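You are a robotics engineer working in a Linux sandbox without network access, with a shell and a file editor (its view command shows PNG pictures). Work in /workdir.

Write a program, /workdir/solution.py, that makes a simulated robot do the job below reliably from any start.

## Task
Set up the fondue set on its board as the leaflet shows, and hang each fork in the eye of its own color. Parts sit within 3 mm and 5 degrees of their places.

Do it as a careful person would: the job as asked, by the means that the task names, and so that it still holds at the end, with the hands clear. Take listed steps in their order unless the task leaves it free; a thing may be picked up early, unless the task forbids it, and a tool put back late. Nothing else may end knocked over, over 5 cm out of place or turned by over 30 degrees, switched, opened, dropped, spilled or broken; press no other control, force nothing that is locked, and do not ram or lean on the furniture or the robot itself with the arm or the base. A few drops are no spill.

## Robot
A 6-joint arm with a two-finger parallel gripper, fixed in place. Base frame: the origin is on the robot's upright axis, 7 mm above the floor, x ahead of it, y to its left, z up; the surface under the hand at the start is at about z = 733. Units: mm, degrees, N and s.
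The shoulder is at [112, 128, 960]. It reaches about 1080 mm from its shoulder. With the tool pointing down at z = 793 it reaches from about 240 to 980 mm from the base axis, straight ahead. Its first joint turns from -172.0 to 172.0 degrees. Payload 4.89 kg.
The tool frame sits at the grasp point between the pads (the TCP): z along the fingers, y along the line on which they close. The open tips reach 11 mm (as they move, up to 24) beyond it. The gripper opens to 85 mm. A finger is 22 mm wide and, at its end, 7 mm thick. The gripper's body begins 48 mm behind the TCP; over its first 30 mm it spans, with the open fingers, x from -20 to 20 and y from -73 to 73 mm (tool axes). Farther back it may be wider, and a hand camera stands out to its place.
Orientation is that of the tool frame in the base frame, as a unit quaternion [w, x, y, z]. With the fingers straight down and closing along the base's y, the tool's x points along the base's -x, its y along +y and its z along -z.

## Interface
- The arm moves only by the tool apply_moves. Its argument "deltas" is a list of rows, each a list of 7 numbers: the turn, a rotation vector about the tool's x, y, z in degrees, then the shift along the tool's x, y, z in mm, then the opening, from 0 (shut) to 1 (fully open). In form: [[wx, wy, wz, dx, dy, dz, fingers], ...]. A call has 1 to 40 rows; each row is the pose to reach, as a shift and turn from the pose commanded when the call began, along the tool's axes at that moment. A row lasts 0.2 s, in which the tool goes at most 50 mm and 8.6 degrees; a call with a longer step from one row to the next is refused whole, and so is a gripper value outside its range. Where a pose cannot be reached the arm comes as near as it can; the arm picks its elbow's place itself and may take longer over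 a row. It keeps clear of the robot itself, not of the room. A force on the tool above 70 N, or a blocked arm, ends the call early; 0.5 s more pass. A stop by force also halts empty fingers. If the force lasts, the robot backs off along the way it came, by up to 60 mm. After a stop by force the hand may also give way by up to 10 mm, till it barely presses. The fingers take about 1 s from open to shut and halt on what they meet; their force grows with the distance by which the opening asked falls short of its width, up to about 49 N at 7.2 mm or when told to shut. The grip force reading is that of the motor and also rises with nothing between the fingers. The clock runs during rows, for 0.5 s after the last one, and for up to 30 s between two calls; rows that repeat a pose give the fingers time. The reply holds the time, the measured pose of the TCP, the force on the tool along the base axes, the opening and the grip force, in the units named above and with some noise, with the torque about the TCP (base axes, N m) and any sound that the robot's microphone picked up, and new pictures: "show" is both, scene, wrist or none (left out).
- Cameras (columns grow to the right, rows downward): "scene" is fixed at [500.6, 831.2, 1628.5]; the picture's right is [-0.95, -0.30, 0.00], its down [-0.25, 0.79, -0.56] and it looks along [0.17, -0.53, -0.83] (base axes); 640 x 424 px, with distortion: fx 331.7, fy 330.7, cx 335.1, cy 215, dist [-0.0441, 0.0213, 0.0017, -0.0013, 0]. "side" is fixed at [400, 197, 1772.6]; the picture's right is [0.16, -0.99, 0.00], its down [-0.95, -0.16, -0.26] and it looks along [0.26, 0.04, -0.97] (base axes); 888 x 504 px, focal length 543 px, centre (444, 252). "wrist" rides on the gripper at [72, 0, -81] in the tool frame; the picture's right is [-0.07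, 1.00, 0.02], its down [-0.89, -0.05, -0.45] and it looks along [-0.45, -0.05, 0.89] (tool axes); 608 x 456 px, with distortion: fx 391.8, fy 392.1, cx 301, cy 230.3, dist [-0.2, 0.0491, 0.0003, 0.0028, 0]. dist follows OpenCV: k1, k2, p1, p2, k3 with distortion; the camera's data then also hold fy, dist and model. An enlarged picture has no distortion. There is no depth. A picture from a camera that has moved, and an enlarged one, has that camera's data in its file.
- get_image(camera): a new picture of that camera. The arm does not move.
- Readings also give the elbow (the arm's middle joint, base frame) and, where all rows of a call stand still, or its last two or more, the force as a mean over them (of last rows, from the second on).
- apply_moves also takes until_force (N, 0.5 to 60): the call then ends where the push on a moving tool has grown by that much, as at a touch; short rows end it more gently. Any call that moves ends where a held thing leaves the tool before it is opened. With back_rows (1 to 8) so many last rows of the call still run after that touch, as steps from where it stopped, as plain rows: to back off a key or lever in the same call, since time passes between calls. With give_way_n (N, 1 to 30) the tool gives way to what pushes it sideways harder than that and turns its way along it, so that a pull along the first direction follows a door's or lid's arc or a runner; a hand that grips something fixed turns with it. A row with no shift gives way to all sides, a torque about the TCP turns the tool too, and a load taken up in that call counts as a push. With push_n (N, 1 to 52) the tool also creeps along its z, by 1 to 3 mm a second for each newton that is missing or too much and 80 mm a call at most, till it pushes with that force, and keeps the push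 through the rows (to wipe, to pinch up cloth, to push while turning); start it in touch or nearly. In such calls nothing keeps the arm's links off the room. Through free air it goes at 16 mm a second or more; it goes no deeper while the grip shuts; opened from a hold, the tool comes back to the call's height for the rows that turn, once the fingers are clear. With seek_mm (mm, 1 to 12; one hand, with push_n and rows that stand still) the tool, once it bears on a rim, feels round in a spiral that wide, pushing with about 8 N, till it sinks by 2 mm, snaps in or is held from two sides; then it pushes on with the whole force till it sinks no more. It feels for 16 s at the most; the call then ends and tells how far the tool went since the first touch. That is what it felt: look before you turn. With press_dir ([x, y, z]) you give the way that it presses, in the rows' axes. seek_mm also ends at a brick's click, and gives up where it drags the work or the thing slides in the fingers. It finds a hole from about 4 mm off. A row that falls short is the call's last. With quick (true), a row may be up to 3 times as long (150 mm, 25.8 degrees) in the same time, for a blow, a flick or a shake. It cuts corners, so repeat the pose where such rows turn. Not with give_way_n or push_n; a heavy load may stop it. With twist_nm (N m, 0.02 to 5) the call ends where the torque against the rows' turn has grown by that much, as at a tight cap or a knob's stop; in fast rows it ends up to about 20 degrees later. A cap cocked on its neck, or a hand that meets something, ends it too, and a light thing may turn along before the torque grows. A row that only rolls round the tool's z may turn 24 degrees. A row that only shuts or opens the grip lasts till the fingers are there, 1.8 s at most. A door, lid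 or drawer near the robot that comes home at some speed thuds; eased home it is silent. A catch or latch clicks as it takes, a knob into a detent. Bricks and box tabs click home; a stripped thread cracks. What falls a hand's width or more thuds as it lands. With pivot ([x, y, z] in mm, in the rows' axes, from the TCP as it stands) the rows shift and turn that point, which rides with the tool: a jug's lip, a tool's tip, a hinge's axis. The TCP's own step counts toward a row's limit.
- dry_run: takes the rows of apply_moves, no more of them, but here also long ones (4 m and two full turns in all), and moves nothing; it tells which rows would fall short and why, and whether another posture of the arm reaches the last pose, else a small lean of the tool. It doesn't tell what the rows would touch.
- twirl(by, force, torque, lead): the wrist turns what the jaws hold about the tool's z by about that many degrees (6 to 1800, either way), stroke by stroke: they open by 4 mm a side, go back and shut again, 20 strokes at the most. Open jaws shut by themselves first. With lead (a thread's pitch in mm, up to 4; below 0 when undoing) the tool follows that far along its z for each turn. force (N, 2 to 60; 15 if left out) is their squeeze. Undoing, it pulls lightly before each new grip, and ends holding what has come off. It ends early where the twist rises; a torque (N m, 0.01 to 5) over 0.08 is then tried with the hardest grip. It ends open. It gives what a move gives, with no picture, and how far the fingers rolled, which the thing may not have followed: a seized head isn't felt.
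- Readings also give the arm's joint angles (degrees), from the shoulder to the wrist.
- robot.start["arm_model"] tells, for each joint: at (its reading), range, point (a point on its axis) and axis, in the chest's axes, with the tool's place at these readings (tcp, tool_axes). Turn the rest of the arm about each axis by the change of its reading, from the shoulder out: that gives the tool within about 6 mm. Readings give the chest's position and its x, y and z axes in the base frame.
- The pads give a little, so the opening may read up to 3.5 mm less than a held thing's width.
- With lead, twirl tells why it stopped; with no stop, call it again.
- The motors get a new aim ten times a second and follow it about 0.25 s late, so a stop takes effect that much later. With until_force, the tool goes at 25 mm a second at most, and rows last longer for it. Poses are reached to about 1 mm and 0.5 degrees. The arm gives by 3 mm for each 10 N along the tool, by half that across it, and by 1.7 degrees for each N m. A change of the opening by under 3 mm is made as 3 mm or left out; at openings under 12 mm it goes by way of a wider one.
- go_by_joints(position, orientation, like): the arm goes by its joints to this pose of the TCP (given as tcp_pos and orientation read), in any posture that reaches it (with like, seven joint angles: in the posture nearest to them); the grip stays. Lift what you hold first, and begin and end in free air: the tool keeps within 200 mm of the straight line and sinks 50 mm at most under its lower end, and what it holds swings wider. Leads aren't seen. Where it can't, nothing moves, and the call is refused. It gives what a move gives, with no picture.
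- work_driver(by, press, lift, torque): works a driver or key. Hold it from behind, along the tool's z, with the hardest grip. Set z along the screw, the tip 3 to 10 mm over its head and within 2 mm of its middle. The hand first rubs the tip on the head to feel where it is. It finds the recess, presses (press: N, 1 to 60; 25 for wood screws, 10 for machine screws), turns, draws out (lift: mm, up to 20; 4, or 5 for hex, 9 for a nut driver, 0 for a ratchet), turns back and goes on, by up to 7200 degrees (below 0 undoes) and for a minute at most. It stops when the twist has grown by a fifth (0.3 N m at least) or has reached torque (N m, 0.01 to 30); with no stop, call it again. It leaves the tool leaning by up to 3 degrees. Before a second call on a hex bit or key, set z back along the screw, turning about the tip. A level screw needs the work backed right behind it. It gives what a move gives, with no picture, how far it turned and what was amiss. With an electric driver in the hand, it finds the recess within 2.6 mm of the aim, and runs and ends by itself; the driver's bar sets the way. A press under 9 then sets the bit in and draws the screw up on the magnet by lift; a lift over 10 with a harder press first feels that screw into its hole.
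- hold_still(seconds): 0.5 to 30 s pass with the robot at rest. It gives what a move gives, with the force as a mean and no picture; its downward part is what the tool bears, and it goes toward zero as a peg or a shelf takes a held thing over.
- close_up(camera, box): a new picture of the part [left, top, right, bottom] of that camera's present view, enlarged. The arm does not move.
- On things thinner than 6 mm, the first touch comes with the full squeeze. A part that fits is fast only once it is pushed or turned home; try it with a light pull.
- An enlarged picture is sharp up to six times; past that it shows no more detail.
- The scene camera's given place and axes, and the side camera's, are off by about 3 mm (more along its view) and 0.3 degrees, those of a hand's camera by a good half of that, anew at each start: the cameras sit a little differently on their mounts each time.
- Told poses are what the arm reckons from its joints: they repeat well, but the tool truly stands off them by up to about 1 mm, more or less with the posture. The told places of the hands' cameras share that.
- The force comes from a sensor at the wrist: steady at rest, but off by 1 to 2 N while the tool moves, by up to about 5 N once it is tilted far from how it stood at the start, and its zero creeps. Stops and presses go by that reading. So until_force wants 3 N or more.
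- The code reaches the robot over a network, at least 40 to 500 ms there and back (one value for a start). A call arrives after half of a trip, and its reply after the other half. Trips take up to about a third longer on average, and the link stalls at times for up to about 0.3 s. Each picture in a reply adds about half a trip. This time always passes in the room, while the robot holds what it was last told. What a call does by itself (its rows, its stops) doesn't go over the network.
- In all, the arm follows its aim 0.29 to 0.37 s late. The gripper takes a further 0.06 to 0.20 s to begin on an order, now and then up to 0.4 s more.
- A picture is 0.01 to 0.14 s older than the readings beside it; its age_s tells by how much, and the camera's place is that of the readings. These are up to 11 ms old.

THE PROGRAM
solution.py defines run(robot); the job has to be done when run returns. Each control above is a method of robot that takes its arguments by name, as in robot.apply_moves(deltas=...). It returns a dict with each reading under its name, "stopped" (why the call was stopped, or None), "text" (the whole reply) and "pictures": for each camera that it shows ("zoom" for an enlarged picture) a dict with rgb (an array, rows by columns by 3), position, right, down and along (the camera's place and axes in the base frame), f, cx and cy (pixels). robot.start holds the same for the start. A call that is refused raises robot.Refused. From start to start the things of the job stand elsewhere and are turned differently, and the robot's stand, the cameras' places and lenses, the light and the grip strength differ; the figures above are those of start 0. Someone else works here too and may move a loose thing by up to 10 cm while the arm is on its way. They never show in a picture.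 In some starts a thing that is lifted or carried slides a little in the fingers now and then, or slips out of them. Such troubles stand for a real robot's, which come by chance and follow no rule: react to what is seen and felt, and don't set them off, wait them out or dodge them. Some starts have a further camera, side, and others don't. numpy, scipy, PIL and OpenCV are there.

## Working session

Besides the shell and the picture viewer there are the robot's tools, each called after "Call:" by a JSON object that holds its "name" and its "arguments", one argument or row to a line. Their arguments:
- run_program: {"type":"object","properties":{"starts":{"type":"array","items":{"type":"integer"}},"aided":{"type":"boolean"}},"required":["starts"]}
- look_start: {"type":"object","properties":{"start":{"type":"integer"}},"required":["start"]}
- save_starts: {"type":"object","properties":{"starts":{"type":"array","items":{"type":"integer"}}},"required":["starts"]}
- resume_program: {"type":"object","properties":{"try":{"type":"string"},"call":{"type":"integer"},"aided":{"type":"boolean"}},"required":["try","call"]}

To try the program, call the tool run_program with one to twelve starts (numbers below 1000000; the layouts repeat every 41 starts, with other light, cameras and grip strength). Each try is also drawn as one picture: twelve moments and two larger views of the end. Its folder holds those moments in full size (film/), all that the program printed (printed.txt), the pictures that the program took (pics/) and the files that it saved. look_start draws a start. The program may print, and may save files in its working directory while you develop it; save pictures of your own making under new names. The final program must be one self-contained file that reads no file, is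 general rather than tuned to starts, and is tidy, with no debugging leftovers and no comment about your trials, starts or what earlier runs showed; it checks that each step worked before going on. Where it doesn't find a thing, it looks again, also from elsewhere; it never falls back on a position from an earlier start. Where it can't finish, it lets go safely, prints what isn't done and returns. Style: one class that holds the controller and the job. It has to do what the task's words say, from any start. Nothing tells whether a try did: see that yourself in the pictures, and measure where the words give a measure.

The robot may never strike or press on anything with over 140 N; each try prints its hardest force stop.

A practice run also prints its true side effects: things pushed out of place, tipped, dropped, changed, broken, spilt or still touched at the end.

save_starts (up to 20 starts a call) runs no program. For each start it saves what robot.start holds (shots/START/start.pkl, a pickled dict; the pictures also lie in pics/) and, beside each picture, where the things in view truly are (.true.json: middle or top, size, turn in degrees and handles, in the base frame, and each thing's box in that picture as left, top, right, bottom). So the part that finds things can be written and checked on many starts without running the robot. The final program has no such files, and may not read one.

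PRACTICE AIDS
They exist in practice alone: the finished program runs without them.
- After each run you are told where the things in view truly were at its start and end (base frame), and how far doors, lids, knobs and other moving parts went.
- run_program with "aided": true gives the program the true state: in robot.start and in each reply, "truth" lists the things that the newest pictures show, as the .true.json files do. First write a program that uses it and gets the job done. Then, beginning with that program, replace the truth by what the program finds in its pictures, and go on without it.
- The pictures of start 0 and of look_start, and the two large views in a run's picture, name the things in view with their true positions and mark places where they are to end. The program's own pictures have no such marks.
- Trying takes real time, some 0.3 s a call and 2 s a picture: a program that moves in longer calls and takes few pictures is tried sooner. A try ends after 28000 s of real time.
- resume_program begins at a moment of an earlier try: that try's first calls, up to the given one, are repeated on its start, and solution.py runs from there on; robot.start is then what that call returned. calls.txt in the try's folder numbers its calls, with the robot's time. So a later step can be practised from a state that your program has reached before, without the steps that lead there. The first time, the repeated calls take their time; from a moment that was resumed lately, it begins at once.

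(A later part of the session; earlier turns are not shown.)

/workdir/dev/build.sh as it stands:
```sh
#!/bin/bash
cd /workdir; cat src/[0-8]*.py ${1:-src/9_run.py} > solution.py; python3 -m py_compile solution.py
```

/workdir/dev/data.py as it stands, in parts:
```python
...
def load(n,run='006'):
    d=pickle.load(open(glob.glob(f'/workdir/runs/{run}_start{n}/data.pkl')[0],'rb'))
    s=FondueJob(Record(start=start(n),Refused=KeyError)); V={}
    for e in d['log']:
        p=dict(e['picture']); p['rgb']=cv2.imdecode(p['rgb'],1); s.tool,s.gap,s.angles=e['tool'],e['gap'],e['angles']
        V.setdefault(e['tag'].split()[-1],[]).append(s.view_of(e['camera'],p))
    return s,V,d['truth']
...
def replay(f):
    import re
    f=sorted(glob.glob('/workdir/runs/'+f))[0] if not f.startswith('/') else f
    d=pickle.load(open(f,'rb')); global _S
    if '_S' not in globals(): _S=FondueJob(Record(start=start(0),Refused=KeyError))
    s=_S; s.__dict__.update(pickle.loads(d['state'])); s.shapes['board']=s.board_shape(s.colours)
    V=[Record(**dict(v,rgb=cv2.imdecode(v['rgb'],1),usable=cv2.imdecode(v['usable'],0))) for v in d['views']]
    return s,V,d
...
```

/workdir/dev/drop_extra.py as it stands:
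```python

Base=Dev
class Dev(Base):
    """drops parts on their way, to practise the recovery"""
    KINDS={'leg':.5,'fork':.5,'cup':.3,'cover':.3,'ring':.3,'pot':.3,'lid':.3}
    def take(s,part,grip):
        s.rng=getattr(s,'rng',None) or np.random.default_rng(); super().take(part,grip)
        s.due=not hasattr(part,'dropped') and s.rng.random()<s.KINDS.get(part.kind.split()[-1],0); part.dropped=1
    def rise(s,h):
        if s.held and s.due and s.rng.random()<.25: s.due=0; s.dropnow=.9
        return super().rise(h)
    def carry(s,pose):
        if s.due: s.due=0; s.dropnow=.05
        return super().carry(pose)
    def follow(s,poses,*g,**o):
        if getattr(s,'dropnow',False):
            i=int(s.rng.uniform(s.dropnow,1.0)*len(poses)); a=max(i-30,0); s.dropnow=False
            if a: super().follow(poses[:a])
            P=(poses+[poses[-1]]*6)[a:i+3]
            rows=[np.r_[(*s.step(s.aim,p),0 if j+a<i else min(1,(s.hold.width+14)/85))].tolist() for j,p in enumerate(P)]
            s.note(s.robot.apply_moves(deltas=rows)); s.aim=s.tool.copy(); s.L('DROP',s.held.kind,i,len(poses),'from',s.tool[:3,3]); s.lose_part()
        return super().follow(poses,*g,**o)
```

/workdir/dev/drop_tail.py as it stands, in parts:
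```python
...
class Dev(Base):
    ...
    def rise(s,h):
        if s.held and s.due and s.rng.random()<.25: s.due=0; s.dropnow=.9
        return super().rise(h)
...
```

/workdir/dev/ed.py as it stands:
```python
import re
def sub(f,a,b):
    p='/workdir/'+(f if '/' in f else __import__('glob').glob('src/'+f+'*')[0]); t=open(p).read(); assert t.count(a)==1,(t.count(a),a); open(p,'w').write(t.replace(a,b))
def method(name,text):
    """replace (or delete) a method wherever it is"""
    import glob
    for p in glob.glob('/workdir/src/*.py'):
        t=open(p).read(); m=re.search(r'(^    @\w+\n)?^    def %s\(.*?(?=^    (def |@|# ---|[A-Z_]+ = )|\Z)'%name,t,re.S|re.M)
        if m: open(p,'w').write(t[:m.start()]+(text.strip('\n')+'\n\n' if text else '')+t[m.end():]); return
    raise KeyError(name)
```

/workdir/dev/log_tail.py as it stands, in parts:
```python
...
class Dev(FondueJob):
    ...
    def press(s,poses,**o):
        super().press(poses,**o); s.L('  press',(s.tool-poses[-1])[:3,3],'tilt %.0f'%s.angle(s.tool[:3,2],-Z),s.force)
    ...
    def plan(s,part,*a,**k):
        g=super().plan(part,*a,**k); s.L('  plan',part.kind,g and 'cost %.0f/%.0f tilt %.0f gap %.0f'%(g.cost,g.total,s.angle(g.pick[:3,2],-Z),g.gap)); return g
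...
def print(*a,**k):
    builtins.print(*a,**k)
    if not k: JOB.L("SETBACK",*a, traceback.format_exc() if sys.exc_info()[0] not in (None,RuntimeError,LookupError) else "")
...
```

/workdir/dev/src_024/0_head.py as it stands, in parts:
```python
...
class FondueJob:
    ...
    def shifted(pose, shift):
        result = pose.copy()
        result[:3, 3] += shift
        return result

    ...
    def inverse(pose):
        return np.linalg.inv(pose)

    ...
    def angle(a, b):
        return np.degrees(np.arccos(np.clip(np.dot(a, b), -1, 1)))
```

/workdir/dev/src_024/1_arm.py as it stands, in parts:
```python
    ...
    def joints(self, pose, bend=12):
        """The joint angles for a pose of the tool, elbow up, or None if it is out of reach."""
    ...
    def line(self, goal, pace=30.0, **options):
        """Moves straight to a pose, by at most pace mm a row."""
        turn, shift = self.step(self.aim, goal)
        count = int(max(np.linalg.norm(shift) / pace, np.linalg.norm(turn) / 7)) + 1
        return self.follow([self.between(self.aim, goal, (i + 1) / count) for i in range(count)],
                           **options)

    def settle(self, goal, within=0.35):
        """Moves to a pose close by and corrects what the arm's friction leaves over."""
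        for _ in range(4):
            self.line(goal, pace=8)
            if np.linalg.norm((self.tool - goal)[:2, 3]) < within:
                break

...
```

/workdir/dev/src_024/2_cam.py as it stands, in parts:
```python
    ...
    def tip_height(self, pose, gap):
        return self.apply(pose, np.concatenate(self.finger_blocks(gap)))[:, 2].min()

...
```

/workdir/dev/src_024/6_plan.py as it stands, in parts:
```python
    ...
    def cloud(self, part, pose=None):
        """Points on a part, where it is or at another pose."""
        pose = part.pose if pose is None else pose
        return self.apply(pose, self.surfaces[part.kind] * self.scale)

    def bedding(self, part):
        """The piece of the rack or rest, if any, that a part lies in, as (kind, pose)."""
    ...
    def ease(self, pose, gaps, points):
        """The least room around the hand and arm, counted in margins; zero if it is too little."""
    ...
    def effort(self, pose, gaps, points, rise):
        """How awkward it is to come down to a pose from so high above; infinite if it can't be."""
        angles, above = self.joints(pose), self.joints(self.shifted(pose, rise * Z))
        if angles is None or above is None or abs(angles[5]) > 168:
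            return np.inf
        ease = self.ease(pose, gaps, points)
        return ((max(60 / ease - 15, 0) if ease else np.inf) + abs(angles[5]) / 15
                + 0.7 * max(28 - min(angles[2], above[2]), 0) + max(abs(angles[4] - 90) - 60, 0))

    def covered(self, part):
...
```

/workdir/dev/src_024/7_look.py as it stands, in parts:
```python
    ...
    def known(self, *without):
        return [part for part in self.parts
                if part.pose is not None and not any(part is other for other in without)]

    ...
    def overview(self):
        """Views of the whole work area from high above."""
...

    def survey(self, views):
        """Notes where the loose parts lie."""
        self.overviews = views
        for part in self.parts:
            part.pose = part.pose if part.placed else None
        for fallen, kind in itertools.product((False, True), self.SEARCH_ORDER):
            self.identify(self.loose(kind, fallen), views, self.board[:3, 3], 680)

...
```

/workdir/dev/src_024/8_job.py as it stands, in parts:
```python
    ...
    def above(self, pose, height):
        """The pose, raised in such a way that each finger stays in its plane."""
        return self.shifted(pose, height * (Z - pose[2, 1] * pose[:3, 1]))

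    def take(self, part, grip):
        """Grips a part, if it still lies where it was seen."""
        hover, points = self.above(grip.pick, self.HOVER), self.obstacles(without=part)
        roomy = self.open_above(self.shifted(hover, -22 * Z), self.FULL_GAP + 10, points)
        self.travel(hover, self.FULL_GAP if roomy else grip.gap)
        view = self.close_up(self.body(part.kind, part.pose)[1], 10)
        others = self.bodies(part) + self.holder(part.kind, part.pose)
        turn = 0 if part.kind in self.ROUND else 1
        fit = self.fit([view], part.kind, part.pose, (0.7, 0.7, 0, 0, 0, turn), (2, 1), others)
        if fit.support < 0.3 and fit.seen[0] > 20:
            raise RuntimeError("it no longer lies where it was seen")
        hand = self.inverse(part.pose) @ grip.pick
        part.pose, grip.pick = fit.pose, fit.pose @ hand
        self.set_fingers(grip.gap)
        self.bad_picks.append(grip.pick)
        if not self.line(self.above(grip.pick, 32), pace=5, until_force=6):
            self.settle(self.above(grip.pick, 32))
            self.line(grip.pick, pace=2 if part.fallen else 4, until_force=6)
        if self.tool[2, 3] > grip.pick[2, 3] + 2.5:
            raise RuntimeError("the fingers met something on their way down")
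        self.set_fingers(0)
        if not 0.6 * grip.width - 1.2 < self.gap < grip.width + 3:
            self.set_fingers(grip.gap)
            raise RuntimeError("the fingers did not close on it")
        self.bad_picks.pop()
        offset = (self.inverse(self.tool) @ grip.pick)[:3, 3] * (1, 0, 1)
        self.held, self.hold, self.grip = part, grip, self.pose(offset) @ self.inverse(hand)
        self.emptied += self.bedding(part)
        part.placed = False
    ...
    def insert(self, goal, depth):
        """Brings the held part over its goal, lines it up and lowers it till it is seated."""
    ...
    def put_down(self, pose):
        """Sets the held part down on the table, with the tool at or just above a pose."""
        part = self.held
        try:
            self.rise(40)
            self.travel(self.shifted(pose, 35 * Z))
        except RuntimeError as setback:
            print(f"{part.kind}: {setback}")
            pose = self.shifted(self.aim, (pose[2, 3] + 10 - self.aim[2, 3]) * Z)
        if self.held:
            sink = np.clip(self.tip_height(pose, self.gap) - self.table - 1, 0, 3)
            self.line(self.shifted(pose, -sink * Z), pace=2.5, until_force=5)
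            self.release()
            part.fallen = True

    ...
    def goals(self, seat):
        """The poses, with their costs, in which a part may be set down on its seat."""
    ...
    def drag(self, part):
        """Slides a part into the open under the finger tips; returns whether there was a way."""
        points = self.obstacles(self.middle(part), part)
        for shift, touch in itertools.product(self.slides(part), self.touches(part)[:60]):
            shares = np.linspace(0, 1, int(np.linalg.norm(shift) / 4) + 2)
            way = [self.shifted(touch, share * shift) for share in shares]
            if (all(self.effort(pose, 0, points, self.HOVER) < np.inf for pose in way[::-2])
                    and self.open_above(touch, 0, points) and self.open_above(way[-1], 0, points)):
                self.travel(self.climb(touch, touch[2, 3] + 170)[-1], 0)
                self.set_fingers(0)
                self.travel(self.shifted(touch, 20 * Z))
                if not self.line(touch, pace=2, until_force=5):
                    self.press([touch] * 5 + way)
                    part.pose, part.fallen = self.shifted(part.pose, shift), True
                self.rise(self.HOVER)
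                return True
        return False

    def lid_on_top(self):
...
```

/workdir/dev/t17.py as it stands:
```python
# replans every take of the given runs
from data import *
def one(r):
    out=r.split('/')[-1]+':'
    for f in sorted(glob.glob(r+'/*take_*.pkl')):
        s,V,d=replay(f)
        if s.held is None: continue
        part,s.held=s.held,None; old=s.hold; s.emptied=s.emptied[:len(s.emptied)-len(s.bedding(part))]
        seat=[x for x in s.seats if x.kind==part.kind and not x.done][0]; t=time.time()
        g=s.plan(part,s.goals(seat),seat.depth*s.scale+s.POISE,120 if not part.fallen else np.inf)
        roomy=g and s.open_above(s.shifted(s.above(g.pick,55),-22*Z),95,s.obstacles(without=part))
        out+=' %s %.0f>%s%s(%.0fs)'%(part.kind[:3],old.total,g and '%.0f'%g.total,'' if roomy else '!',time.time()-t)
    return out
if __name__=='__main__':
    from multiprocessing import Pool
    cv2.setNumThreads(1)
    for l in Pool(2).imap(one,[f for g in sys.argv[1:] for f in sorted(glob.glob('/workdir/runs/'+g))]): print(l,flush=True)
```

```bash
cd /workdir && export OMP_NUM_THREADS=1 OPENBLAS_NUM_THREADS=1 && python3 - <<'EOF'
import sys; sys.path.insert(0,'dev')
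from ed import *
sub('6','''        ease = self.ease(pose, gaps, points)
        return ((max(60 / ease - 15, 0) if ease else np.inf) + abs(angles[5]) / 15
                + 0.7 * max(28 - min(angles[2], above[2]), 0) + max(abs(angles[4] - 90) - 60, 0))
''','''        ease, (_, lean, elbow, _, yaw, roll) = self.ease(pose, gaps, points), angles
        tucked = max(lean + elbow - 175, 0)         # the forearm points back at the robot's stand
        return ((max(60 / ease - 15, 0) if ease else np.inf) + abs(roll) / 15 + 2 * tucked
                + 0.7 * max(28 - min(elbow, above[2]), 0) + max(abs(yaw - 90) - 60, 0))
''')
sub('8','''    def take(self, part, grip):
''','''    def deepened(self, pose, gap, floor, most):
        """The pose, lowered by so much at the most, and with the finger tips above a floor."""
        return self.shifted(pose, -np.clip(self.tip_height(pose, gap) - floor, 0, most) * Z)

    def take(self, part, grip):
''')
sub('8','''        self.bad_picks.append(grip.pick)
        if not self.line(self.above(grip.pick, 32), pace=5, until_force=6):
            self.settle(self.above(grip.pick, 32))
            self.line(grip.pick, pace=2 if part.fallen else 4, until_force=6)
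''','''        self.bad_picks.append(grip.pick)
        flat = part.fallen and part.kind.endswith(self.SLIM)
        low = self.deepened(grip.pick, grip.width, self.cloud(part)[:, 2].min() + 0.4, 2 * flat)
        if not self.line(self.above(grip.pick, 32), pace=5, until_force=6):
            self.settle(self.above(grip.pick, 32))
            self.line(low, pace=2 if part.fallen else 4, until_force=6)
''')
sub('8','''            sink = np.clip(self.tip_height(pose, self.gap) - self.table - 1, 0, 3)
            self.line(self.shifted(pose, -sink * Z), pace=2.5, until_force=5)
''','''            self.line(self.deepened(pose, self.gap, self.table + 1, 3), pace=2.5, until_force=5)
''')
sub('8','''                    self.press([touch] * 5 + way)
                    part.pose, part.fallen = self.shifted(part.pose, shift), True
                self.rise(self.HOVER)
                return True
''','''                    self.press([touch] * 5 + way)
                    part.pose, part.fallen = self.shifted(part.pose, shift), True
                self.rise(self.HOVER)
                self.survey(self.overview(), part)
                return True
''')
sub('7','''    def survey(self, views):
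        """Notes where the loose parts lie."""
        self.overviews = views
        for part in self.parts:
''','''    def survey(self, views, *without):
        """Notes where the loose parts lie."""
        self.overviews = views
        for part in self.known(*without):
''')
EOF
grep -n "def survey" -A9 src/7_look.py; sed -n '/def identify/,/return seen/p' src/7_look.py | head -16
```

```text
123:    def survey(self, views, *without):
124-        """Notes where the loose parts lie."""
125-        self.overviews = views
126-        for part in self.known(*without):
127-            part.pose = part.pose if part.placed else None
128-        for fallen, kind in itertools.product((False, True), self.SEARCH_ORDER):
129-            self.identify(self.loose(kind, fallen), views, self.board[:3, 3], 680)
130-
131-    def explore(self):
132-        """Finds the board, the leaflet, the parts, the table's borders and other tall things."""
    def identify(self, parts, views, centre, radius, least=0.25):
        """Renews the poses of some like parts around a place; returns those that were seen.

        At least so large a share of a part's outline has to show in the views.
        """
        def apart(pose, point):
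            return 15 if pose is None else np.linalg.norm((pose[:3, 3] - point)[:2])

        def promise(fit):
            return fit.score * 0.4 ** sum(apart(pose, fit.pose[:3, 3]) < 12 for pose in self.decoys)

        if not any(apart(part.pose, centre) < radius for part in parts):
            return []
        fits = [fit for fit in self.candidates(parts, views, centre, radius)
                if fit.support > least and fit.match * fit.support > 0.37 * least]
        seen = []
```

```bash
cd /workdir && export OMP_NUM_THREADS=1 OPENBLAS_NUM_THREADS=1 && dev/build.sh dev/off_tail.py && cat > dev/t20.py <<'EOF'
from data import *
s,V,d=replay('025_start31/946_take*.pkl')
part,s.held=s.held,None; s.emptied=s.emptied[:len(s.emptied)-len(s.bedding(part))]
seat=[x for x in s.seats if x.kind==part.kind][0]
g=s.plan(part,s.goals(seat),seat.depth*s.scale+s.POISE,120)
print(g.cost,g.total,s.angle(g.pick[:3,2],-Z),s.joints(g.goal@s.inverse(part.pose)@g.pick))
EOF
cd dev && python3 t20.py && timeout 500 python3 t17.py '024_start3[4-9]' '023_start2[5-7]'; cd ..; cat dev/log_tail.py dev/drop_extra.py > dev/drop_tail.py; dev/build.sh dev/drop_tail.py
```

```text
10.988391552913114 52.32018750995519 23.9211348868755 [-74.74  39.67 145.98 243.81  53.23 -20.4 ]
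024_start34: cup 18>18(6s) cov 21>21(5s) leg 5>5(0s) leg 1>1(0s) leg 3>3(0s) rin 1>1(1s) pot 3>3(0s) lid 0>0(0s) blu 43>45(4s) gre 54>77(6s) yel 10>10(1s) red 12>11(1s)
024_start35: cup 17>17(6s) cov 21>21(5s) leg 7>7(0s) leg 3>3(0s) leg 4>4(0s) rin 2>2(1s) pot 28>28(1s) lid 2>2(0s) red 24>25(4s) yel 14>15(1s) gre 19>19(2s) blu 16>20(2s)
024_start36: cup 16>16(5s) cov 20>20(4s) leg 8>8(0s) leg 4>4(0s) leg 3>3(0s) rin 2>2(1s) pot 9>9(2s) lid 1>1(0s) blu 21>21(2s) gre 72>70(3s) yel 14>15(1s) red 14>15(1s)
024_start37: cup 21>21(7s) cov 24>24(5s) leg 8>8(0s) leg 7>7(0s) leg 4>4(0s) rin 3>4(1s) pot 5>5(1s) lid 10>10(0s) blu 81>79(7s) gre 16>16(1s) yel 22>23(3s) red 18>20(2s)
024_start38: cup 21>21(6s) cov 24>24(5s) leg 5>5(0s) leg 9>9(0s) leg 63>None!(3s) leg 16>16(1s) leg 24>None!(1s) leg 9>9(0s) leg 6>6(0s) rin 2>2(1s) pot 3>3(0s) lid 16>16(1s) red 10>13(1s) yel 14>14(1s) gre 12>11(1s) blu 9>9(1s)
024_start39: cup 17>17(5s) cov 25>25(5s) leg 5>5(0s) leg 3>3(0s) leg 1>1(0s) rin 1>1(0s) pot 3>3(0s) lid 9>9(0s) blu 18>23(2s) gre 39>40(3s) yel 13>18(1s) red 15>16(1s)
023_start25: cup 19>19(5s) cov 23>23(4s) leg 17>17(0s) leg 2>2(0s) leg 10>10(0s) rin 2>2(0s) pot 9>9(1s) lid 22>23(1s) blu 71>72(4s) blu 5>8(0s) gre 70>70(5s) gre 2>5(0s) yel 69>69(4s) yel 2>2(0s) red 69>69(5s) red 2>2(0s)
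023_start26: cup 17>17(5s) cov 28>28(2s) leg 1>1(0s) leg 4>4(0s) leg 5>5(0s) rin 1>1(0s) pot 17>17(1s) lid 1>0(0s) blu 78>78(4s) blu 4>8(0s) gre 117>None!(10s) gre 17>17(0s) yel 63>63(8s) yel 27>30(0s) red 66>65(5s) red 27>30(0s)
023_start27: cup 24>24(9s) cov 22>22(4s) leg 10>10(0s) leg 3>3(0s) leg 9>9(0s) rin 1>1(0s) pot 92>92(1s) pot 5>5(1s) lid 3>3(0s) blu 18>18(2s) gre 36>34(4s) yel 16>16(1s) red 15>15(1s)
```

Call:
{"name": "run_program", "arguments": {
  "starts": [8,24,31,26,34,3],
  "aided": true
}}

```text
start 8: the program ran to its end; ended at 1858 s after 692 calls; force stops 0; side effects: fondue fork green on the floor; picture: runs/028_start8/film.png
truly, at the start (base frame, mm): fondue board middle [692.0, 67.0, 793.0], turned -68.0 degrees; burner cup middle [531.0, 12.0, 751.0], turned -127.0 degrees; burner cover middle [665.0, 248.0, 746.0], turned 111.0 degrees; stand leg middle [664.0, -230.0, 780.0], turned 65.0 degrees; stand leg middle [698.0, -245.0, 780.0], turned 67.0 degrees; stand leg middle [732.0, -261.0, 780.0], turned 65.0 degrees; stand ring middle [710.0, -125.0, 746.0], turned -96.0 degrees; fondue pot middle [818.0, 433.0, 768.0], turned -154.0 degrees; pot lid middle [628.0, 431.0, 757.0], turned -159.0 degrees; green fondue fork middle [560.0, -101.0, 759.0], turned -100.0 degrees; red fondue fork middle [542.0, -194.0, 759.0], turned -93.0 degrees; blue fondue fork middle [548.0, -159.0, 759.0], turned -104.0 degrees; yellow fondue fork middle [534.0, -240.0, 759.0], turned -100.0 degrees; fork rest middle [527.0, -167.0, 748.0], turned -100.0 degrees; leg rack middle [698.0, -245.0, 749.0], turned -25.0 degrees
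truly, at the end (base frame, mm): fondue board middle [692.0, 66.0, 793.0], turned -68.0 degrees; burner cup middle [678.0, 100.0, 766.0], turned -112.0 degrees; burner cover middle [677.0, 101.0, 781.0], turned 111.0 degrees; stand leg middle [723.0, 119.0, 791.0], turned 22.0 degrees; stand leg middle [639.0, 131.0, 791.0], turned 141.0 degrees; stand leg middle [670.0, 53.0, 791.0], turned -98.0 degrees; stand ring middle [678.0, 101.0, 828.0], turned -37.0 degrees; fondue pot middle [659.0, 124.0, 858.0], turned -48.0 degrees; pot lid middle [678.0, 101.0, 898.0], turned 172.0 degrees; green fondue fork middle [445.0, -189.0, 4.0], turned -160.0 degrees; red fondue fork middle [543.0, -189.0, 759.0], turned -92.0 degrees; blue fondue fork middle [772.0, 0.0, 831.0], turned 112.0 degrees; yellow fondue fork middle [535.0, -235.0, 759.0], turned -100.0 degrees
leg: it has slipped out of the fingers
leg: it has slipped out of the fingers
blue fork: it has slipped out of the fingers
Giving up: the green fork was not found
Not done: green fork, yellow fork, red fork

start 24: the program ran to its end; ended at 1608 s after 679 calls; force stops 0; side effects: none; picture: runs/028_start24/film.png
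truly, at the start (base frame, mm): fondue board middle [656.0, 196.0, 786.0], turned -88.0 degrees; burner cup middle [519.0, 280.0, 745.0], turned 25.0 degrees; burner cover middle [519.0, 147.0, 740.0], turned 34.0 degrees; stand leg middle [774.0, -192.0, 774.0], turned 81.0 degrees; stand leg middle [810.0, -198.0, 774.0], turned 81.0 degrees; stand leg middle [847.0, -204.0, 774.0], turned 81.0 degrees; stand ring middle [813.0, -88.0, 740.0], turned -159.0 degrees; fondue pot middle [587.0, 482.0, 761.0], turned -91.0 degrees; pot lid middle [564.0, -73.0, 750.0], turned 39.0 degrees; green fondue fork middle [708.0, 523.0, 751.0], turned 160.0 degrees; red fondue fork middle [782.0, 508.0, 751.0], turned 168.0 degrees; blue fondue fork middle [824.0, 499.0, 751.0], turned 179.0 degrees; yellow fondue fork middle [732.0, 518.0, 751.0], turned 155.0 degrees; leg rack middle [810.0, -198.0, 742.0], turned -9.0 degrees
truly, at the end (base frame, mm): fondue board middle [656.0, 196.0, 786.0], turned -88.0 degrees; burner cup middle [655.0, 233.0, 760.0], turned 35.0 degrees; burner cover middle [655.0, 233.0, 774.0], turned 34.0 degrees; stand leg middle [703.0, 235.0, 784.0], turned 2.0 degrees; stand leg middle [629.0, 274.0, 784.0], turned 123.0 degrees; stand leg middle [633.0, 190.0, 784.0], turned 62.0 degrees; stand ring middle [655.0, 233.0, 821.0], turned -128.0 degrees; fondue pot middle [644.0, 260.0, 851.0], turned -68.0 degrees; pot lid middle [655.0, 233.0, 891.0], turned 41.0 degrees; green fondue fork middle [676.0, 106.0, 824.0], turned 92.0 degrees; red fondue fork middle [609.0, 104.0, 824.0], turned 93.0 degrees; blue fondue fork middle [709.0, 107.0, 824.0], turned 92.0 degrees; yellow fondue fork middle [643.0, 104.0, 824.0], turned 92.0 degrees
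cup: it has slipped out of the fingers
leg: it has slipped out of the fingers
ring: it has slipped out of the fingers
lid: it has slipped out of the fingers
yellow fork: it has slipped out of the fingers
The fondue set is set up.

start 31: the program ran to its end; ended at 1992 s after 732 calls; force stops 0; side effects: none; picture: runs/028_start31/film.png
truly, at the start (base frame, mm): fondue board middle [532.0, -303.0, 792.0], turned -124.0 degrees; burner cup middle [350.0, -204.0, 749.0], turned -139.0 degrees; burner cover middle [443.0, -162.0, 744.0], turned 119.0 degrees; stand leg middle [242.0, -520.0, 780.0], turned 15.0 degrees; stand leg middle [252.0, -557.0, 780.0], turned 15.0 degrees; stand leg middle [262.0, -595.0, 780.0], turned 15.0 degrees; stand ring middle [408.0, -482.0, 744.0], turned -127.0 degrees; fondue pot middle [220.0, -373.0, 766.0], turned -3.0 degrees; pot lid middle [600.0, -15.0, 755.0], turned -99.0 degrees; green fondue fork middle [711.0, -145.0, 755.0], turned -21.0 degrees; red fondue fork middle [750.0, -160.0, 755.0], turned -21.0 degrees; blue fondue fork middle [789.0, -175.0, 755.0], turned -21.0 degrees; yellow fondue fork middle [835.0, -187.0, 755.0], turned -18.0 degrees; leg rack middle [252.0, -557.0, 747.0], turned -75.0 degrees
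truly, at the end (base frame, mm): fondue board middle [532.0, -303.0, 792.0], turned -124.0 degrees; burner cup middle [554.0, -271.0, 765.0], turned -109.0 degrees; burner cover middle [554.0, -272.0, 780.0], turned 117.0 degrees; stand leg middle [595.0, -299.0, 790.0], turned -34.0 degrees; stand leg middle [557.0, -221.0, 790.0], turned 86.0 degrees; stand leg middle [508.0, -293.0, 790.0], turned 26.0 degrees; stand ring middle [554.0, -272.0, 829.0], turned -85.0 degrees; fondue pot middle [561.0, -241.0, 860.0], turned -103.0 degrees; pot lid middle [554.0, -271.0, 902.0], turned -113.0 degrees; green fondue fork middle [494.0, -392.0, 832.0], turned 56.0 degrees; red fondue fork middle [436.0, -353.0, 832.0], turned 56.0 degrees; blue fondue fork middle [523.0, -411.0, 832.0], turned 56.0 degrees; yellow fondue fork middle [465.0, -372.0, 832.0], turned 56.0 degrees
cover: it has slipped out of the fingers
leg: it has slipped out of the fingers
leg: it has slipped out of the fingers
ring: it has slipped out of the fingers
pot: it has slipped out of the fingers
lid: it has slipped out of the fingers
blue fork: it has slipped out of the fingers
green fork: it has slipped out of the fingers
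yellow fork: it has slipped out of the fingers
red fork: it has slipped out of the fingers
The fondue set is set up.

start 26: the program ran to its end; ended at 1426 s after 637 calls; force stops 0; side effects: none; picture: runs/028_start26/film.png
truly, at the start (base frame, mm): fondue board middle [827.0, 209.0, 788.0], turned 14.0 degrees; burner cup middle [640.0, 322.0, 746.0], turned 84.0 degrees; burner cover middle [930.0, 371.0, 742.0], turned 105.0 degrees; stand leg middle [852.0, -72.0, 776.0], turned 67.0 degrees; stand leg middle [886.0, -87.0, 776.0], turned 67.0 degrees; stand leg middle [921.0, -102.0, 776.0], turned 67.0 degrees; stand ring middle [850.0, 56.0, 741.0], turned 85.0 degrees; fondue pot middle [894.0, 500.0, 763.0], turned -6.0 degrees; pot lid middle [715.0, 537.0, 752.0], turned 29.0 degrees; green fondue fork middle [707.0, -44.0, 753.0], turned -87.0 degrees; red fondue fork middle [705.0, 3.0, 753.0], turned -103.0 degrees; blue fondue fork middle [703.0, 51.0, 753.0], turned -94.0 degrees; yellow fondue fork middle [711.0, -83.0, 753.0], turned -96.0 degrees; fork rest middle [688.0, -21.0, 742.0], turned -87.0 degrees
truly, at the end (base frame, mm): fondue board middle [827.0, 209.0, 788.0], turned 14.0 degrees; burner cup middle [791.0, 200.0, 762.0], turned 54.0 degrees; burner cover middle [791.0, 200.0, 776.0], turned 105.0 degrees; stand leg middle [778.0, 247.0, 786.0], turned 104.0 degrees; stand leg middle [756.0, 166.0, 786.0], turned 44.0 degrees; stand leg middle [838.0, 186.0, 786.0], turned -16.0 degrees; stand ring middle [791.0, 199.0, 824.0], turned 100.0 degrees; fondue pot middle [766.0, 183.0, 854.0], turned 34.0 degrees; pot lid middle [821.0, 473.0, 752.0], turned -96.0 degrees; green fondue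 fork middle [707.0, -44.0, 753.0], turned -87.0 degrees; red fondue fork middle [705.0, 3.0, 753.0], turned -103.0 degrees; blue fondue fork middle [703.0, 51.0, 753.0], turned -94.0 degrees; yellow fondue fork middle [711.0, -83.0, 753.0], turned -96.0 degrees
leg: it has slipped out of the fingers
leg: it has slipped out of the fingers
lid: it has slipped out of the fingers
lid: the fingers did not close on it
lid: the fingers did not close on it
lid: the fingers did not close on it
lid: the fingers did not close on it
lid: the fingers did not close on it
lid: the fingers did not close on it
lid: the fingers did not close on it
lid: the fingers did not close on it
lid: the fingers did not close on it
Giving up: no way was found to put the lid in its place
Not done: lid, blue fork, green fork, yellow fork, red fork

start 34: the program ran to its end; ended at 1740 s after 729 calls; force stops 0; side effects: none; picture: runs/028_start34/film.png
truly, at the start (base frame, mm): fondue board middle [717.0, 276.0, 792.0], turned -90.0 degrees; burner cup middle [538.0, 289.0, 751.0], turned 69.0 degrees; burner cover middle [568.0, 185.0, 746.0], turned 115.0 degrees; stand leg middle [844.0, -93.0, 780.0], turned 68.0 degrees; stand leg middle [878.0, -107.0, 780.0], turned 68.0 degrees; stand leg middle [913.0, -120.0, 780.0], turned 68.0 degrees; stand ring middle [793.0, 35.0, 746.0], turned 82.0 degrees; fondue pot middle [704.0, 572.0, 767.0], turned -92.0 degrees; pot lid middle [523.0, 591.0, 756.0], turned 47.0 degrees; green fondue fork middle [637.0, -22.0, 759.0], turned -66.0 degrees; red fondue fork middle [651.0, -52.0, 759.0], turned -71.0 degrees; blue fondue fork middle [634.0, 5.0, 759.0], turned -73.0 degrees; yellow fondue fork middle [651.0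, -124.0, 759.0], turned -55.0 degrees; fork rest middle [630.0, -57.0, 748.0], turned -76.0 degrees
truly, at the end (base frame, mm): fondue board middle [717.0, 276.0, 792.0], turned -90.0 degrees; burner cup middle [717.0, 313.0, 766.0], turned 105.0 degrees; burner cover middle [717.0, 313.0, 780.0], turned 116.0 degrees; stand leg middle [766.0, 313.0, 790.0], turned 180.0 degrees; stand leg middle [694.0, 355.0, 790.0], turned 120.0 degrees; stand leg middle [693.0, 271.0, 790.0], turned 60.0 degrees; stand ring middle [717.0, 313.0, 827.0], turned 159.0 degrees; fondue pot middle [708.0, 341.0, 857.0], turned -72.0 degrees; pot lid middle [717.0, 313.0, 896.0], turned 17.0 degrees; green fondue fork middle [734.0, 185.0, 830.0], turned 90.0 degrees; red fondue fork middle [666.0, 186.0, 830.0], turned -90.0 degrees; blue fondue fork middle [766.0, 185.0, 830.0], turned -90.0 degrees; yellow fondue fork middle [700.0, 186.0, 830.0], turned -91.0 degrees
cup: it has slipped out of the fingers
leg: it has slipped out of the fingers
leg: it has slipped out of the fingers
ring: it has slipped out of the fingers
lid: it has slipped out of the fingers
blue fork: it has slipped out of the fingers
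yellow fork: it has slipped out of the fingers
red fork: it has slipped out of the fingers
The fondue set is set up.

start 3: the program ran to its end; ended at 790 s after 270 calls; force stops 0; side effects: none; picture: runs/028_start3/film.png
truly, at the start (base frame, mm): fondue board middle [871.0, 322.0, 791.0], turned -110.0 degrees; burner cup middle [693.0, 523.0, 749.0], turned -4.0 degrees; burner cover middle [651.0, 300.0, 743.0], turned -117.0 degrees; stand leg middle [939.0, -9.0, 778.0], turned 79.0 degrees; stand leg middle [977.0, -17.0, 778.0], turned 79.0 degrees; stand leg middle [1015.0, -25.0, 778.0], turned 79.0 degrees; stand ring middle [869.0, 79.0, 743.0], turned -29.0 degrees; fondue pot middle [738.0, 651.0, 765.0], turned -92.0 degrees; pot lid middle [885.0, 549.0, 754.0], turned 7.0 degrees; green fondue fork middle [726.0, 173.0, 756.0], turned -84.0 degrees; red fondue fork middle [733.0, 123.0, 756.0], turned -97.0 degrees; blue fondue fork middle [728.0, 77.0, 756.0], turned -97.0 degrees; yellow fondue fork middle [722.0, 31.0, 756.0], turned -97.0 degrees; fork rest middle [712.0, 103.0, 745.0], turned -97.0 degrees
truly, at the end (base frame, mm): fondue board middle [871.0, 322.0, 791.0], turned -110.0 degrees; burner cup middle [884.0, 358.0, 764.0], turned -51.0 degrees; burner cover middle [885.0, 358.0, 779.0], turned -93.0 degrees; stand leg middle [931.0, 341.0, 789.0], turned 160.0 degrees; stand leg middle [876.0, 408.0, 789.0], turned 100.0 degrees; stand leg middle [888.0, 288.0, 753.0], turned 41.0 degrees; stand ring middle [869.0, 79.0, 743.0], turned -29.0 degrees; fondue pot middle [738.0, 651.0, 765.0], turned -92.0 degrees; pot lid middle [885.0, 549.0, 754.0], turned 7.0 degrees; green fondue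 fork middle [726.0, 173.0, 756.0], turned -84.0 degrees; red fondue fork middle [733.0, 123.0, 756.0], turned -97.0 degrees; blue fondue fork middle [728.0, 77.0, 756.0], turned -97.0 degrees; yellow fondue fork middle [722.0, 31.0, 756.0], turned -97.0 degrees
cover: it has slipped out of the fingers
leg: it has slipped out of the fingers
leg: it has slipped out of the fingers
Giving up: there is no way to grip the leg
Not done: leg, ring, pot, lid, blue fork, green fork, yellow fork, red fork
```

```bash
cd /workdir && tail -32 runs/028_start3/log.txt | cut -c1-200; echo; grep -n "DROP lid" -A16 runs/028_start26/log.txt | cut -c1-200; echo; grep -n "DROP blue" -A40 runs/028_start8/log.txt | cut -c1-200; ls runs/028_start3/*.jpg | tail -8
```

```text
#212 t521 c71   plan leg cost 9/14 tilt 15 gap 37
#222 t542 c71   take [91.8] err[-0.1 -0.7 -0.1] tilt 0.0/0 yaw 78/79 gap 23.1/23.2 [ 0.2  0.7 -0.1]
#224 t550 c71 DROP leg 19 23 from [843.4 327.2 891. ]
#224 t550 c71 SETBACK leg: it has slipped out of the fingers 
#229 t561 c71   track [84] False
#241 t596 c83 FIND leg err[0.3 0.2 0.4] tilt 89.9/90 yaw -139/41
#245 t613 c83   examine leg True True [80, 92] off [0.4 0.3 0.1] err[ 0.  -0.2  0.6] tilt 1.9/2 yaw 100/100
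#251 t627 c90 FIND leg err[ 0.3 -0.1  0.9] tilt 90.0/90 yaw -139/41
#251 t627 c93   plan leg None
#251 t627 c93   lay aside
#251 t627 c97   plan leg None
#251 t627 c110   plan leg None
#257 t668 c117 FIND leg err[0.3 0.2 0.9] tilt 90.0/90 yaw -139/41
#257 t668 c120   plan leg None
#257 t668 c120   lay aside
#257 t668 c125   plan leg None
#257 t668 c137   plan leg None
#263 t710 c144 FIND leg err[ 0.3 -0.   0.6] tilt 90.0/90 yaw -139/41
#263 t710 c146   plan leg None
#263 t710 c146   lay aside
#263 t710 c151   plan leg None
#263 t710 c163   plan leg None
#263 t710 c179   drag False [0. 0. 0.]
#269 t754 c187 FIND leg err[0.4 0.2 1. ] tilt 90.1/90 yaw -139/41
#269 t754 c191   plan leg None
#269 t754 c191   lay aside
#269 t754 c197   plan leg None
#269 t754 c211   plan leg None
#269 t754 c226   drag False [0. 0. 0.]
#269 t754 c226 SETBACK Giving up: there is no way to grip the leg 
#270 t790 c226 SETBACK Not done: leg, ring, pot, lid, blue fork, green fork, yellow fork, red fork 
#270 t790 c226 end

79:#333 t715 c100 DROP lid 18 23 from [790.6 199.4 962.3]
80-#333 t715 c100 SETBACK lid: it has slipped out of the fingers 
81-#338 t725 c100   track [86] False
82-#356 t764 c110 FIND lid err[ -28.9 -274.5  136.7] tilt 1.4/0 yaw 15/-96
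83-#360 t777 c110   examine pot True True [79, 65] off [ 0.3 -0.   0.2] err[-0.1 -0.4  0.1] tilt 0.4/0 yaw -146/34
84-#366 t789 c114 FIND lid err[ -28.9 -274.5  136.6] tilt 1.2/0 yaw 15/-96
85-#366 t789 c115   plan lid cost 0/1 tilt 1 gap 38
86-#377 t814 c115   take [63.5] err[ -28.8 -274.3  136.6] tilt 1.2/0 yaw 15/-96 gap 0.0/24.2 [-0.1  0.3  0.3]
87-#377 t814 c115 SETBACK lid: the fingers did not close on it 
88-#382 t825 c115   track [87] False
89-#388 t839 c119 FIND lid err[ -29.1 -272.1  136.8] tilt 1.8/0 yaw 15/-96
90-#392 t852 c120   examine pot True True [74, 69] off [0.2 0.1 0.1] err[ 0.1 -0.5 -0. ] tilt 0.3/0 yaw -146/34
91-#398 t864 c124 FIND lid err[ -28.5 -272.8  136.6] tilt 1.4/0 yaw 16/-96
92-#398 t864 c124   plan lid cost 1/3 tilt 1 gap 38
93-#406 t886 c124   take [71.9] err[ -28.1 -272.7  136.6] tilt 1.4/0 yaw 16/-96 gap 0.0/24.2 [-0.3 -0.1  0.5]
94-#406 t886 c124 SETBACK lid: the fingers did not close on it 
95-#411 t898 c124   track [86] False

104:#388 t1103 c190 DROP blue fork 32 34 from [752.7  -7.6 998. ]
105-#388 t1103 c190 SETBACK blue fork: it has slipped out of the fingers 
106-#393 t1117 c190   track [77] False
107-#399 t1133 c193 FIND blue fork err[ 0.2  0.3 -0.2] tilt 0.4/0 yaw -70/109
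108-#403 t1147 c193   examine lid True True [98, 98] off [0.  0.4 0. ] err[ 0.2  0.6 -0.1] tilt 0.1/0 yaw -30/172
109-#409 t1164 c197 FIND blue fork err[0.1 0.4 0.5] tilt 0.3/0 yaw -70/109
110-#409 t1164 c197   plan blue fork cost 0/4 tilt 0 gap 26
111-#419 t1190 c197   take [77.] err[-0.1  0.3  0.5] tilt 0.3/0 yaw -71/110 gap 12.0/12.1 [ 0.1  1.1 -0.3]
112-#424 t1195 c198   held slid 3.5 [77, 64, 68, 73, 73, 59] prior err[ 0.2 -0.2  2. ] tilt 0.2/0 yaw -68/112 post err[ 1.2  0.1 -1.1] tilt 0.3/0 yaw -68/112
113-#428 t1200 c198   held slid 0.6 [80, 80, 67, 69, 56, 55] prior err[ 0.5  0.7 -1. ] tilt 0.3/1 yaw -68/112 post err[ 0.2  0.9 -1.2] tilt 0.5/1 yaw -68/112
114-    #433 stop stopped in row 1: the force on the tool  [0.0, 1.0, 0.3] gap 12.0 tcp [772.3, 0.2, 906.9]
115-#433 t1218 c198   lower short -0.0 xy [0.3 0.1] F [0.  1.  0.3]
116-#439 t1234 c199   examine blue fork True True [84, 81] off [-0.2 -0.2  0.1] err[ 0.3  0.5 -1.1] tilt 0.2/0 yaw -68/112
117-#457 t1272 c202 survey missing ['green fork'] leaflet 0.84 fixed ['scene', 'side'] scenery 9196 WRONG []
118-#481 t1329 c208 survey missing ['green fork'] leaflet 0.84 fixed ['scene', 'side'] scenery 9196 WRONG []
119-#499 t1371 c212 survey missing ['green fork'] leaflet 0.84 fixed ['scene', 'side'] scenery 9196 WRONG []
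120-#529 t1444 c219 survey missing ['green fork'] leaflet 0.84 fixed ['scene', 'side'] scenery 9196 WRONG []
121-#565 t1534 c232 survey missing ['green fork'] leaflet 0.84 fixed ['scene', 'side'] scenery 9196 WRONG []
122-#595 t1608 c241 survey missing ['green fork'] leaflet 0.84 fixed ['scene', 'side'] scenery 9196 WRONG []
123-#625 t1682 c251 survey missing ['green fork'] leaflet 0.84 fixed ['scene', 'side'] scenery 9196 WRONG []
124-#661 t1772 c266 survey missing ['green fork'] leaflet 0.84 fixed ['scene', 'side'] scenery 9196 WRONG []
125-#691 t1850 c277 survey missing ['green fork'] leaflet 0.84 fixed ['scene', 'side'] scenery 9196 WRONG []
126-#691 t1850 c277 SETBACK Giving up: the green fork was not found 
127-#692 t1858 c277 SETBACK Not done: green fork, yellow fork, red fork 
128-#692 t1858 c277 end
runs/028_start3/222_take_leg.jpg
runs/028_start3/229_track.jpg
runs/028_start3/241_find_leg.jpg
runs/028_start3/245_exam_leg.jpg
runs/028_start3/251_find_leg.jpg
runs/028_start3/257_find_leg.jpg
runs/028_start3/263_find_leg.jpg
runs/028_start3/269_find_leg.jpg
```

```bash
cd /workdir && sed -n 92,105p runs/028_start8/log.txt | cut -c1-200; python3 - <<'EOF'
import glob,pickle
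last=None
for f in sorted(glob.glob('/workdir/runs/028_start8/*.pkl')):
    d=pickle.load(open(f,'rb'))
    T={t['name'][:8]:(t['centre'],t['yaw'],t['tilt']) for t in d['truth'] if 'green' in t['name'] or 'rest' in t['name']}
    if T!=last: print(f.split('/')[-1],T)
    last=T
EOF
ls runs/028_start8/3[78]*.jpg runs/028_start26/3[5-9]*.jpg
```

```text
#336 t973 c185   lower short 1.6 xy [ 1.4 -0.2] F [ 0.2  0.6 -5.2]
#342 t990 c185   examine pot True True [59, 76] off [-0.1 -0.5  0.1] err[-0.3  0.  -0.1] tilt 0.4/0 yaw 132/-48
#346 t1000 c185 FIND lid err[-0.  -0.  -0.5] tilt 0.0/0 yaw 0/-159
#346 t1000 c185   plan lid cost 0/0 tilt 0 gap 38
#356 t1022 c186   take [91.6] err[-0.   0.2 -0.5] tilt 0.0/0 yaw 0/-159 gap 24.0/24.1 [-0.1  0.9 -0.2]
#361 t1030 c186   held slid 0.3 [87, 95] prior err[-0.2  0.1 -0.1] tilt 0.5/1 yaw -30/172 post err[-0.1  0.3 -0.2] tilt 0.4/1 yaw -30/172
    #365 stop stopped in row 9: the force on the tool  [0.1, 0.7, -0.4] gap 24.0 tcp [678.6, 101.3, 924.8]
#365 t1040 c186   lower short -0.2 xy [0.6 0.3] F [ 0.1  0.7 -0.4]
#371 t1055 c186   examine lid True True [96, 96] off [-0.1  0.3  0.1] err[ 0.2  0.6 -0. ] tilt 0.1/0 yaw -30/172
#375 t1065 c187 FIND blue fork err[ 0.7 -0.3  0.8] tilt 90.4/90 yaw -103/-103
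#375 t1065 c190   plan blue fork cost 7/31 tilt 30 gap 26
#385 t1091 c190   take [93.8] err[ 0.2 -0.1  0.8] tilt 90.4/90 yaw -103/-103 gap 12.0/12.1 [-1.9  2.   0. ]
#388 t1103 c190 DROP blue fork 32 34 from [752.7  -7.6 998. ]
#388 t1103 c190 SETBACK blue fork: it has slipped out of the fingers 
027_board.pkl {'fork res': ([527.0, -167.0, 748.0], -100.0, 0), 'green fo': ([560.0, -101.0, 759.0], -100.0, 90), 'green ca': ([776.0, 580.0, 799.0], -126.0, 0)}
112_exam_leg.pkl {'green ca': ([749.0, 542.0, 799.0], -126.0, 0), 'green fo': ([560.0, -101.0, 759.0], -100.0, 90), 'fork res': ([527.0, -167.0, 748.0], -100.0, 0)}
190_track.pkl {'green ca': ([749.0, 542.0, 799.0], -126.0, 0), 'green fo': ([445.0, -189.0, 4.0], -160.0, 90), 'fork res': ([527.0, -167.0, 748.0], -100.0, 0)}
254_survey.pkl {'fork res': ([524.0, -164.0, 748.0], -98.0, 0), 'green fo': ([445.0, -189.0, 4.0], -160.0, 90), 'green ca': ([776.0, 580.0, 799.0], -126.0, 0)}
270_take_leg.pkl {'green ca': ([776.0, 580.0, 799.0], -126.0, 0), 'green fo': ([445.0, -189.0, 4.0], -160.0, 90), 'fork res': ([528.0, -162.0, 748.0], -100.0, 0)}
316_find_pot.pkl {'fork res': ([528.0, -162.0, 748.0], -100.0, 0), 'green fo': ([445.0, -189.0, 4.0], -160.0, 90), 'green ca': ([803.0, 618.0, 799.0], -126.0, 0)}
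346_find_lid.pkl {'fork res': ([528.0, -162.0, 748.0], -100.0, 0), 'green fo': ([445.0, -189.0, 4.0], -160.0, 90), 'green ca': ([776.0, 580.0, 799.0], -126.0, 0)}
runs/028_start26/356_find_lid.jpg
runs/028_start26/360_exam_pot.jpg
runs/028_start26/366_find_lid.jpg
runs/028_start26/377_take_lid.jpg
runs/028_start26/382_track.jpg
runs/028_start26/388_find_lid.jpg
runs/028_start26/392_exam_pot.jpg
runs/028_start26/398_find_lid.jpg
runs/028_start8/371_exam_lid.jpg
runs/028_start8/375_find_blue_fork.jpg
runs/028_start8/385_take_blue_fork.jpg
```

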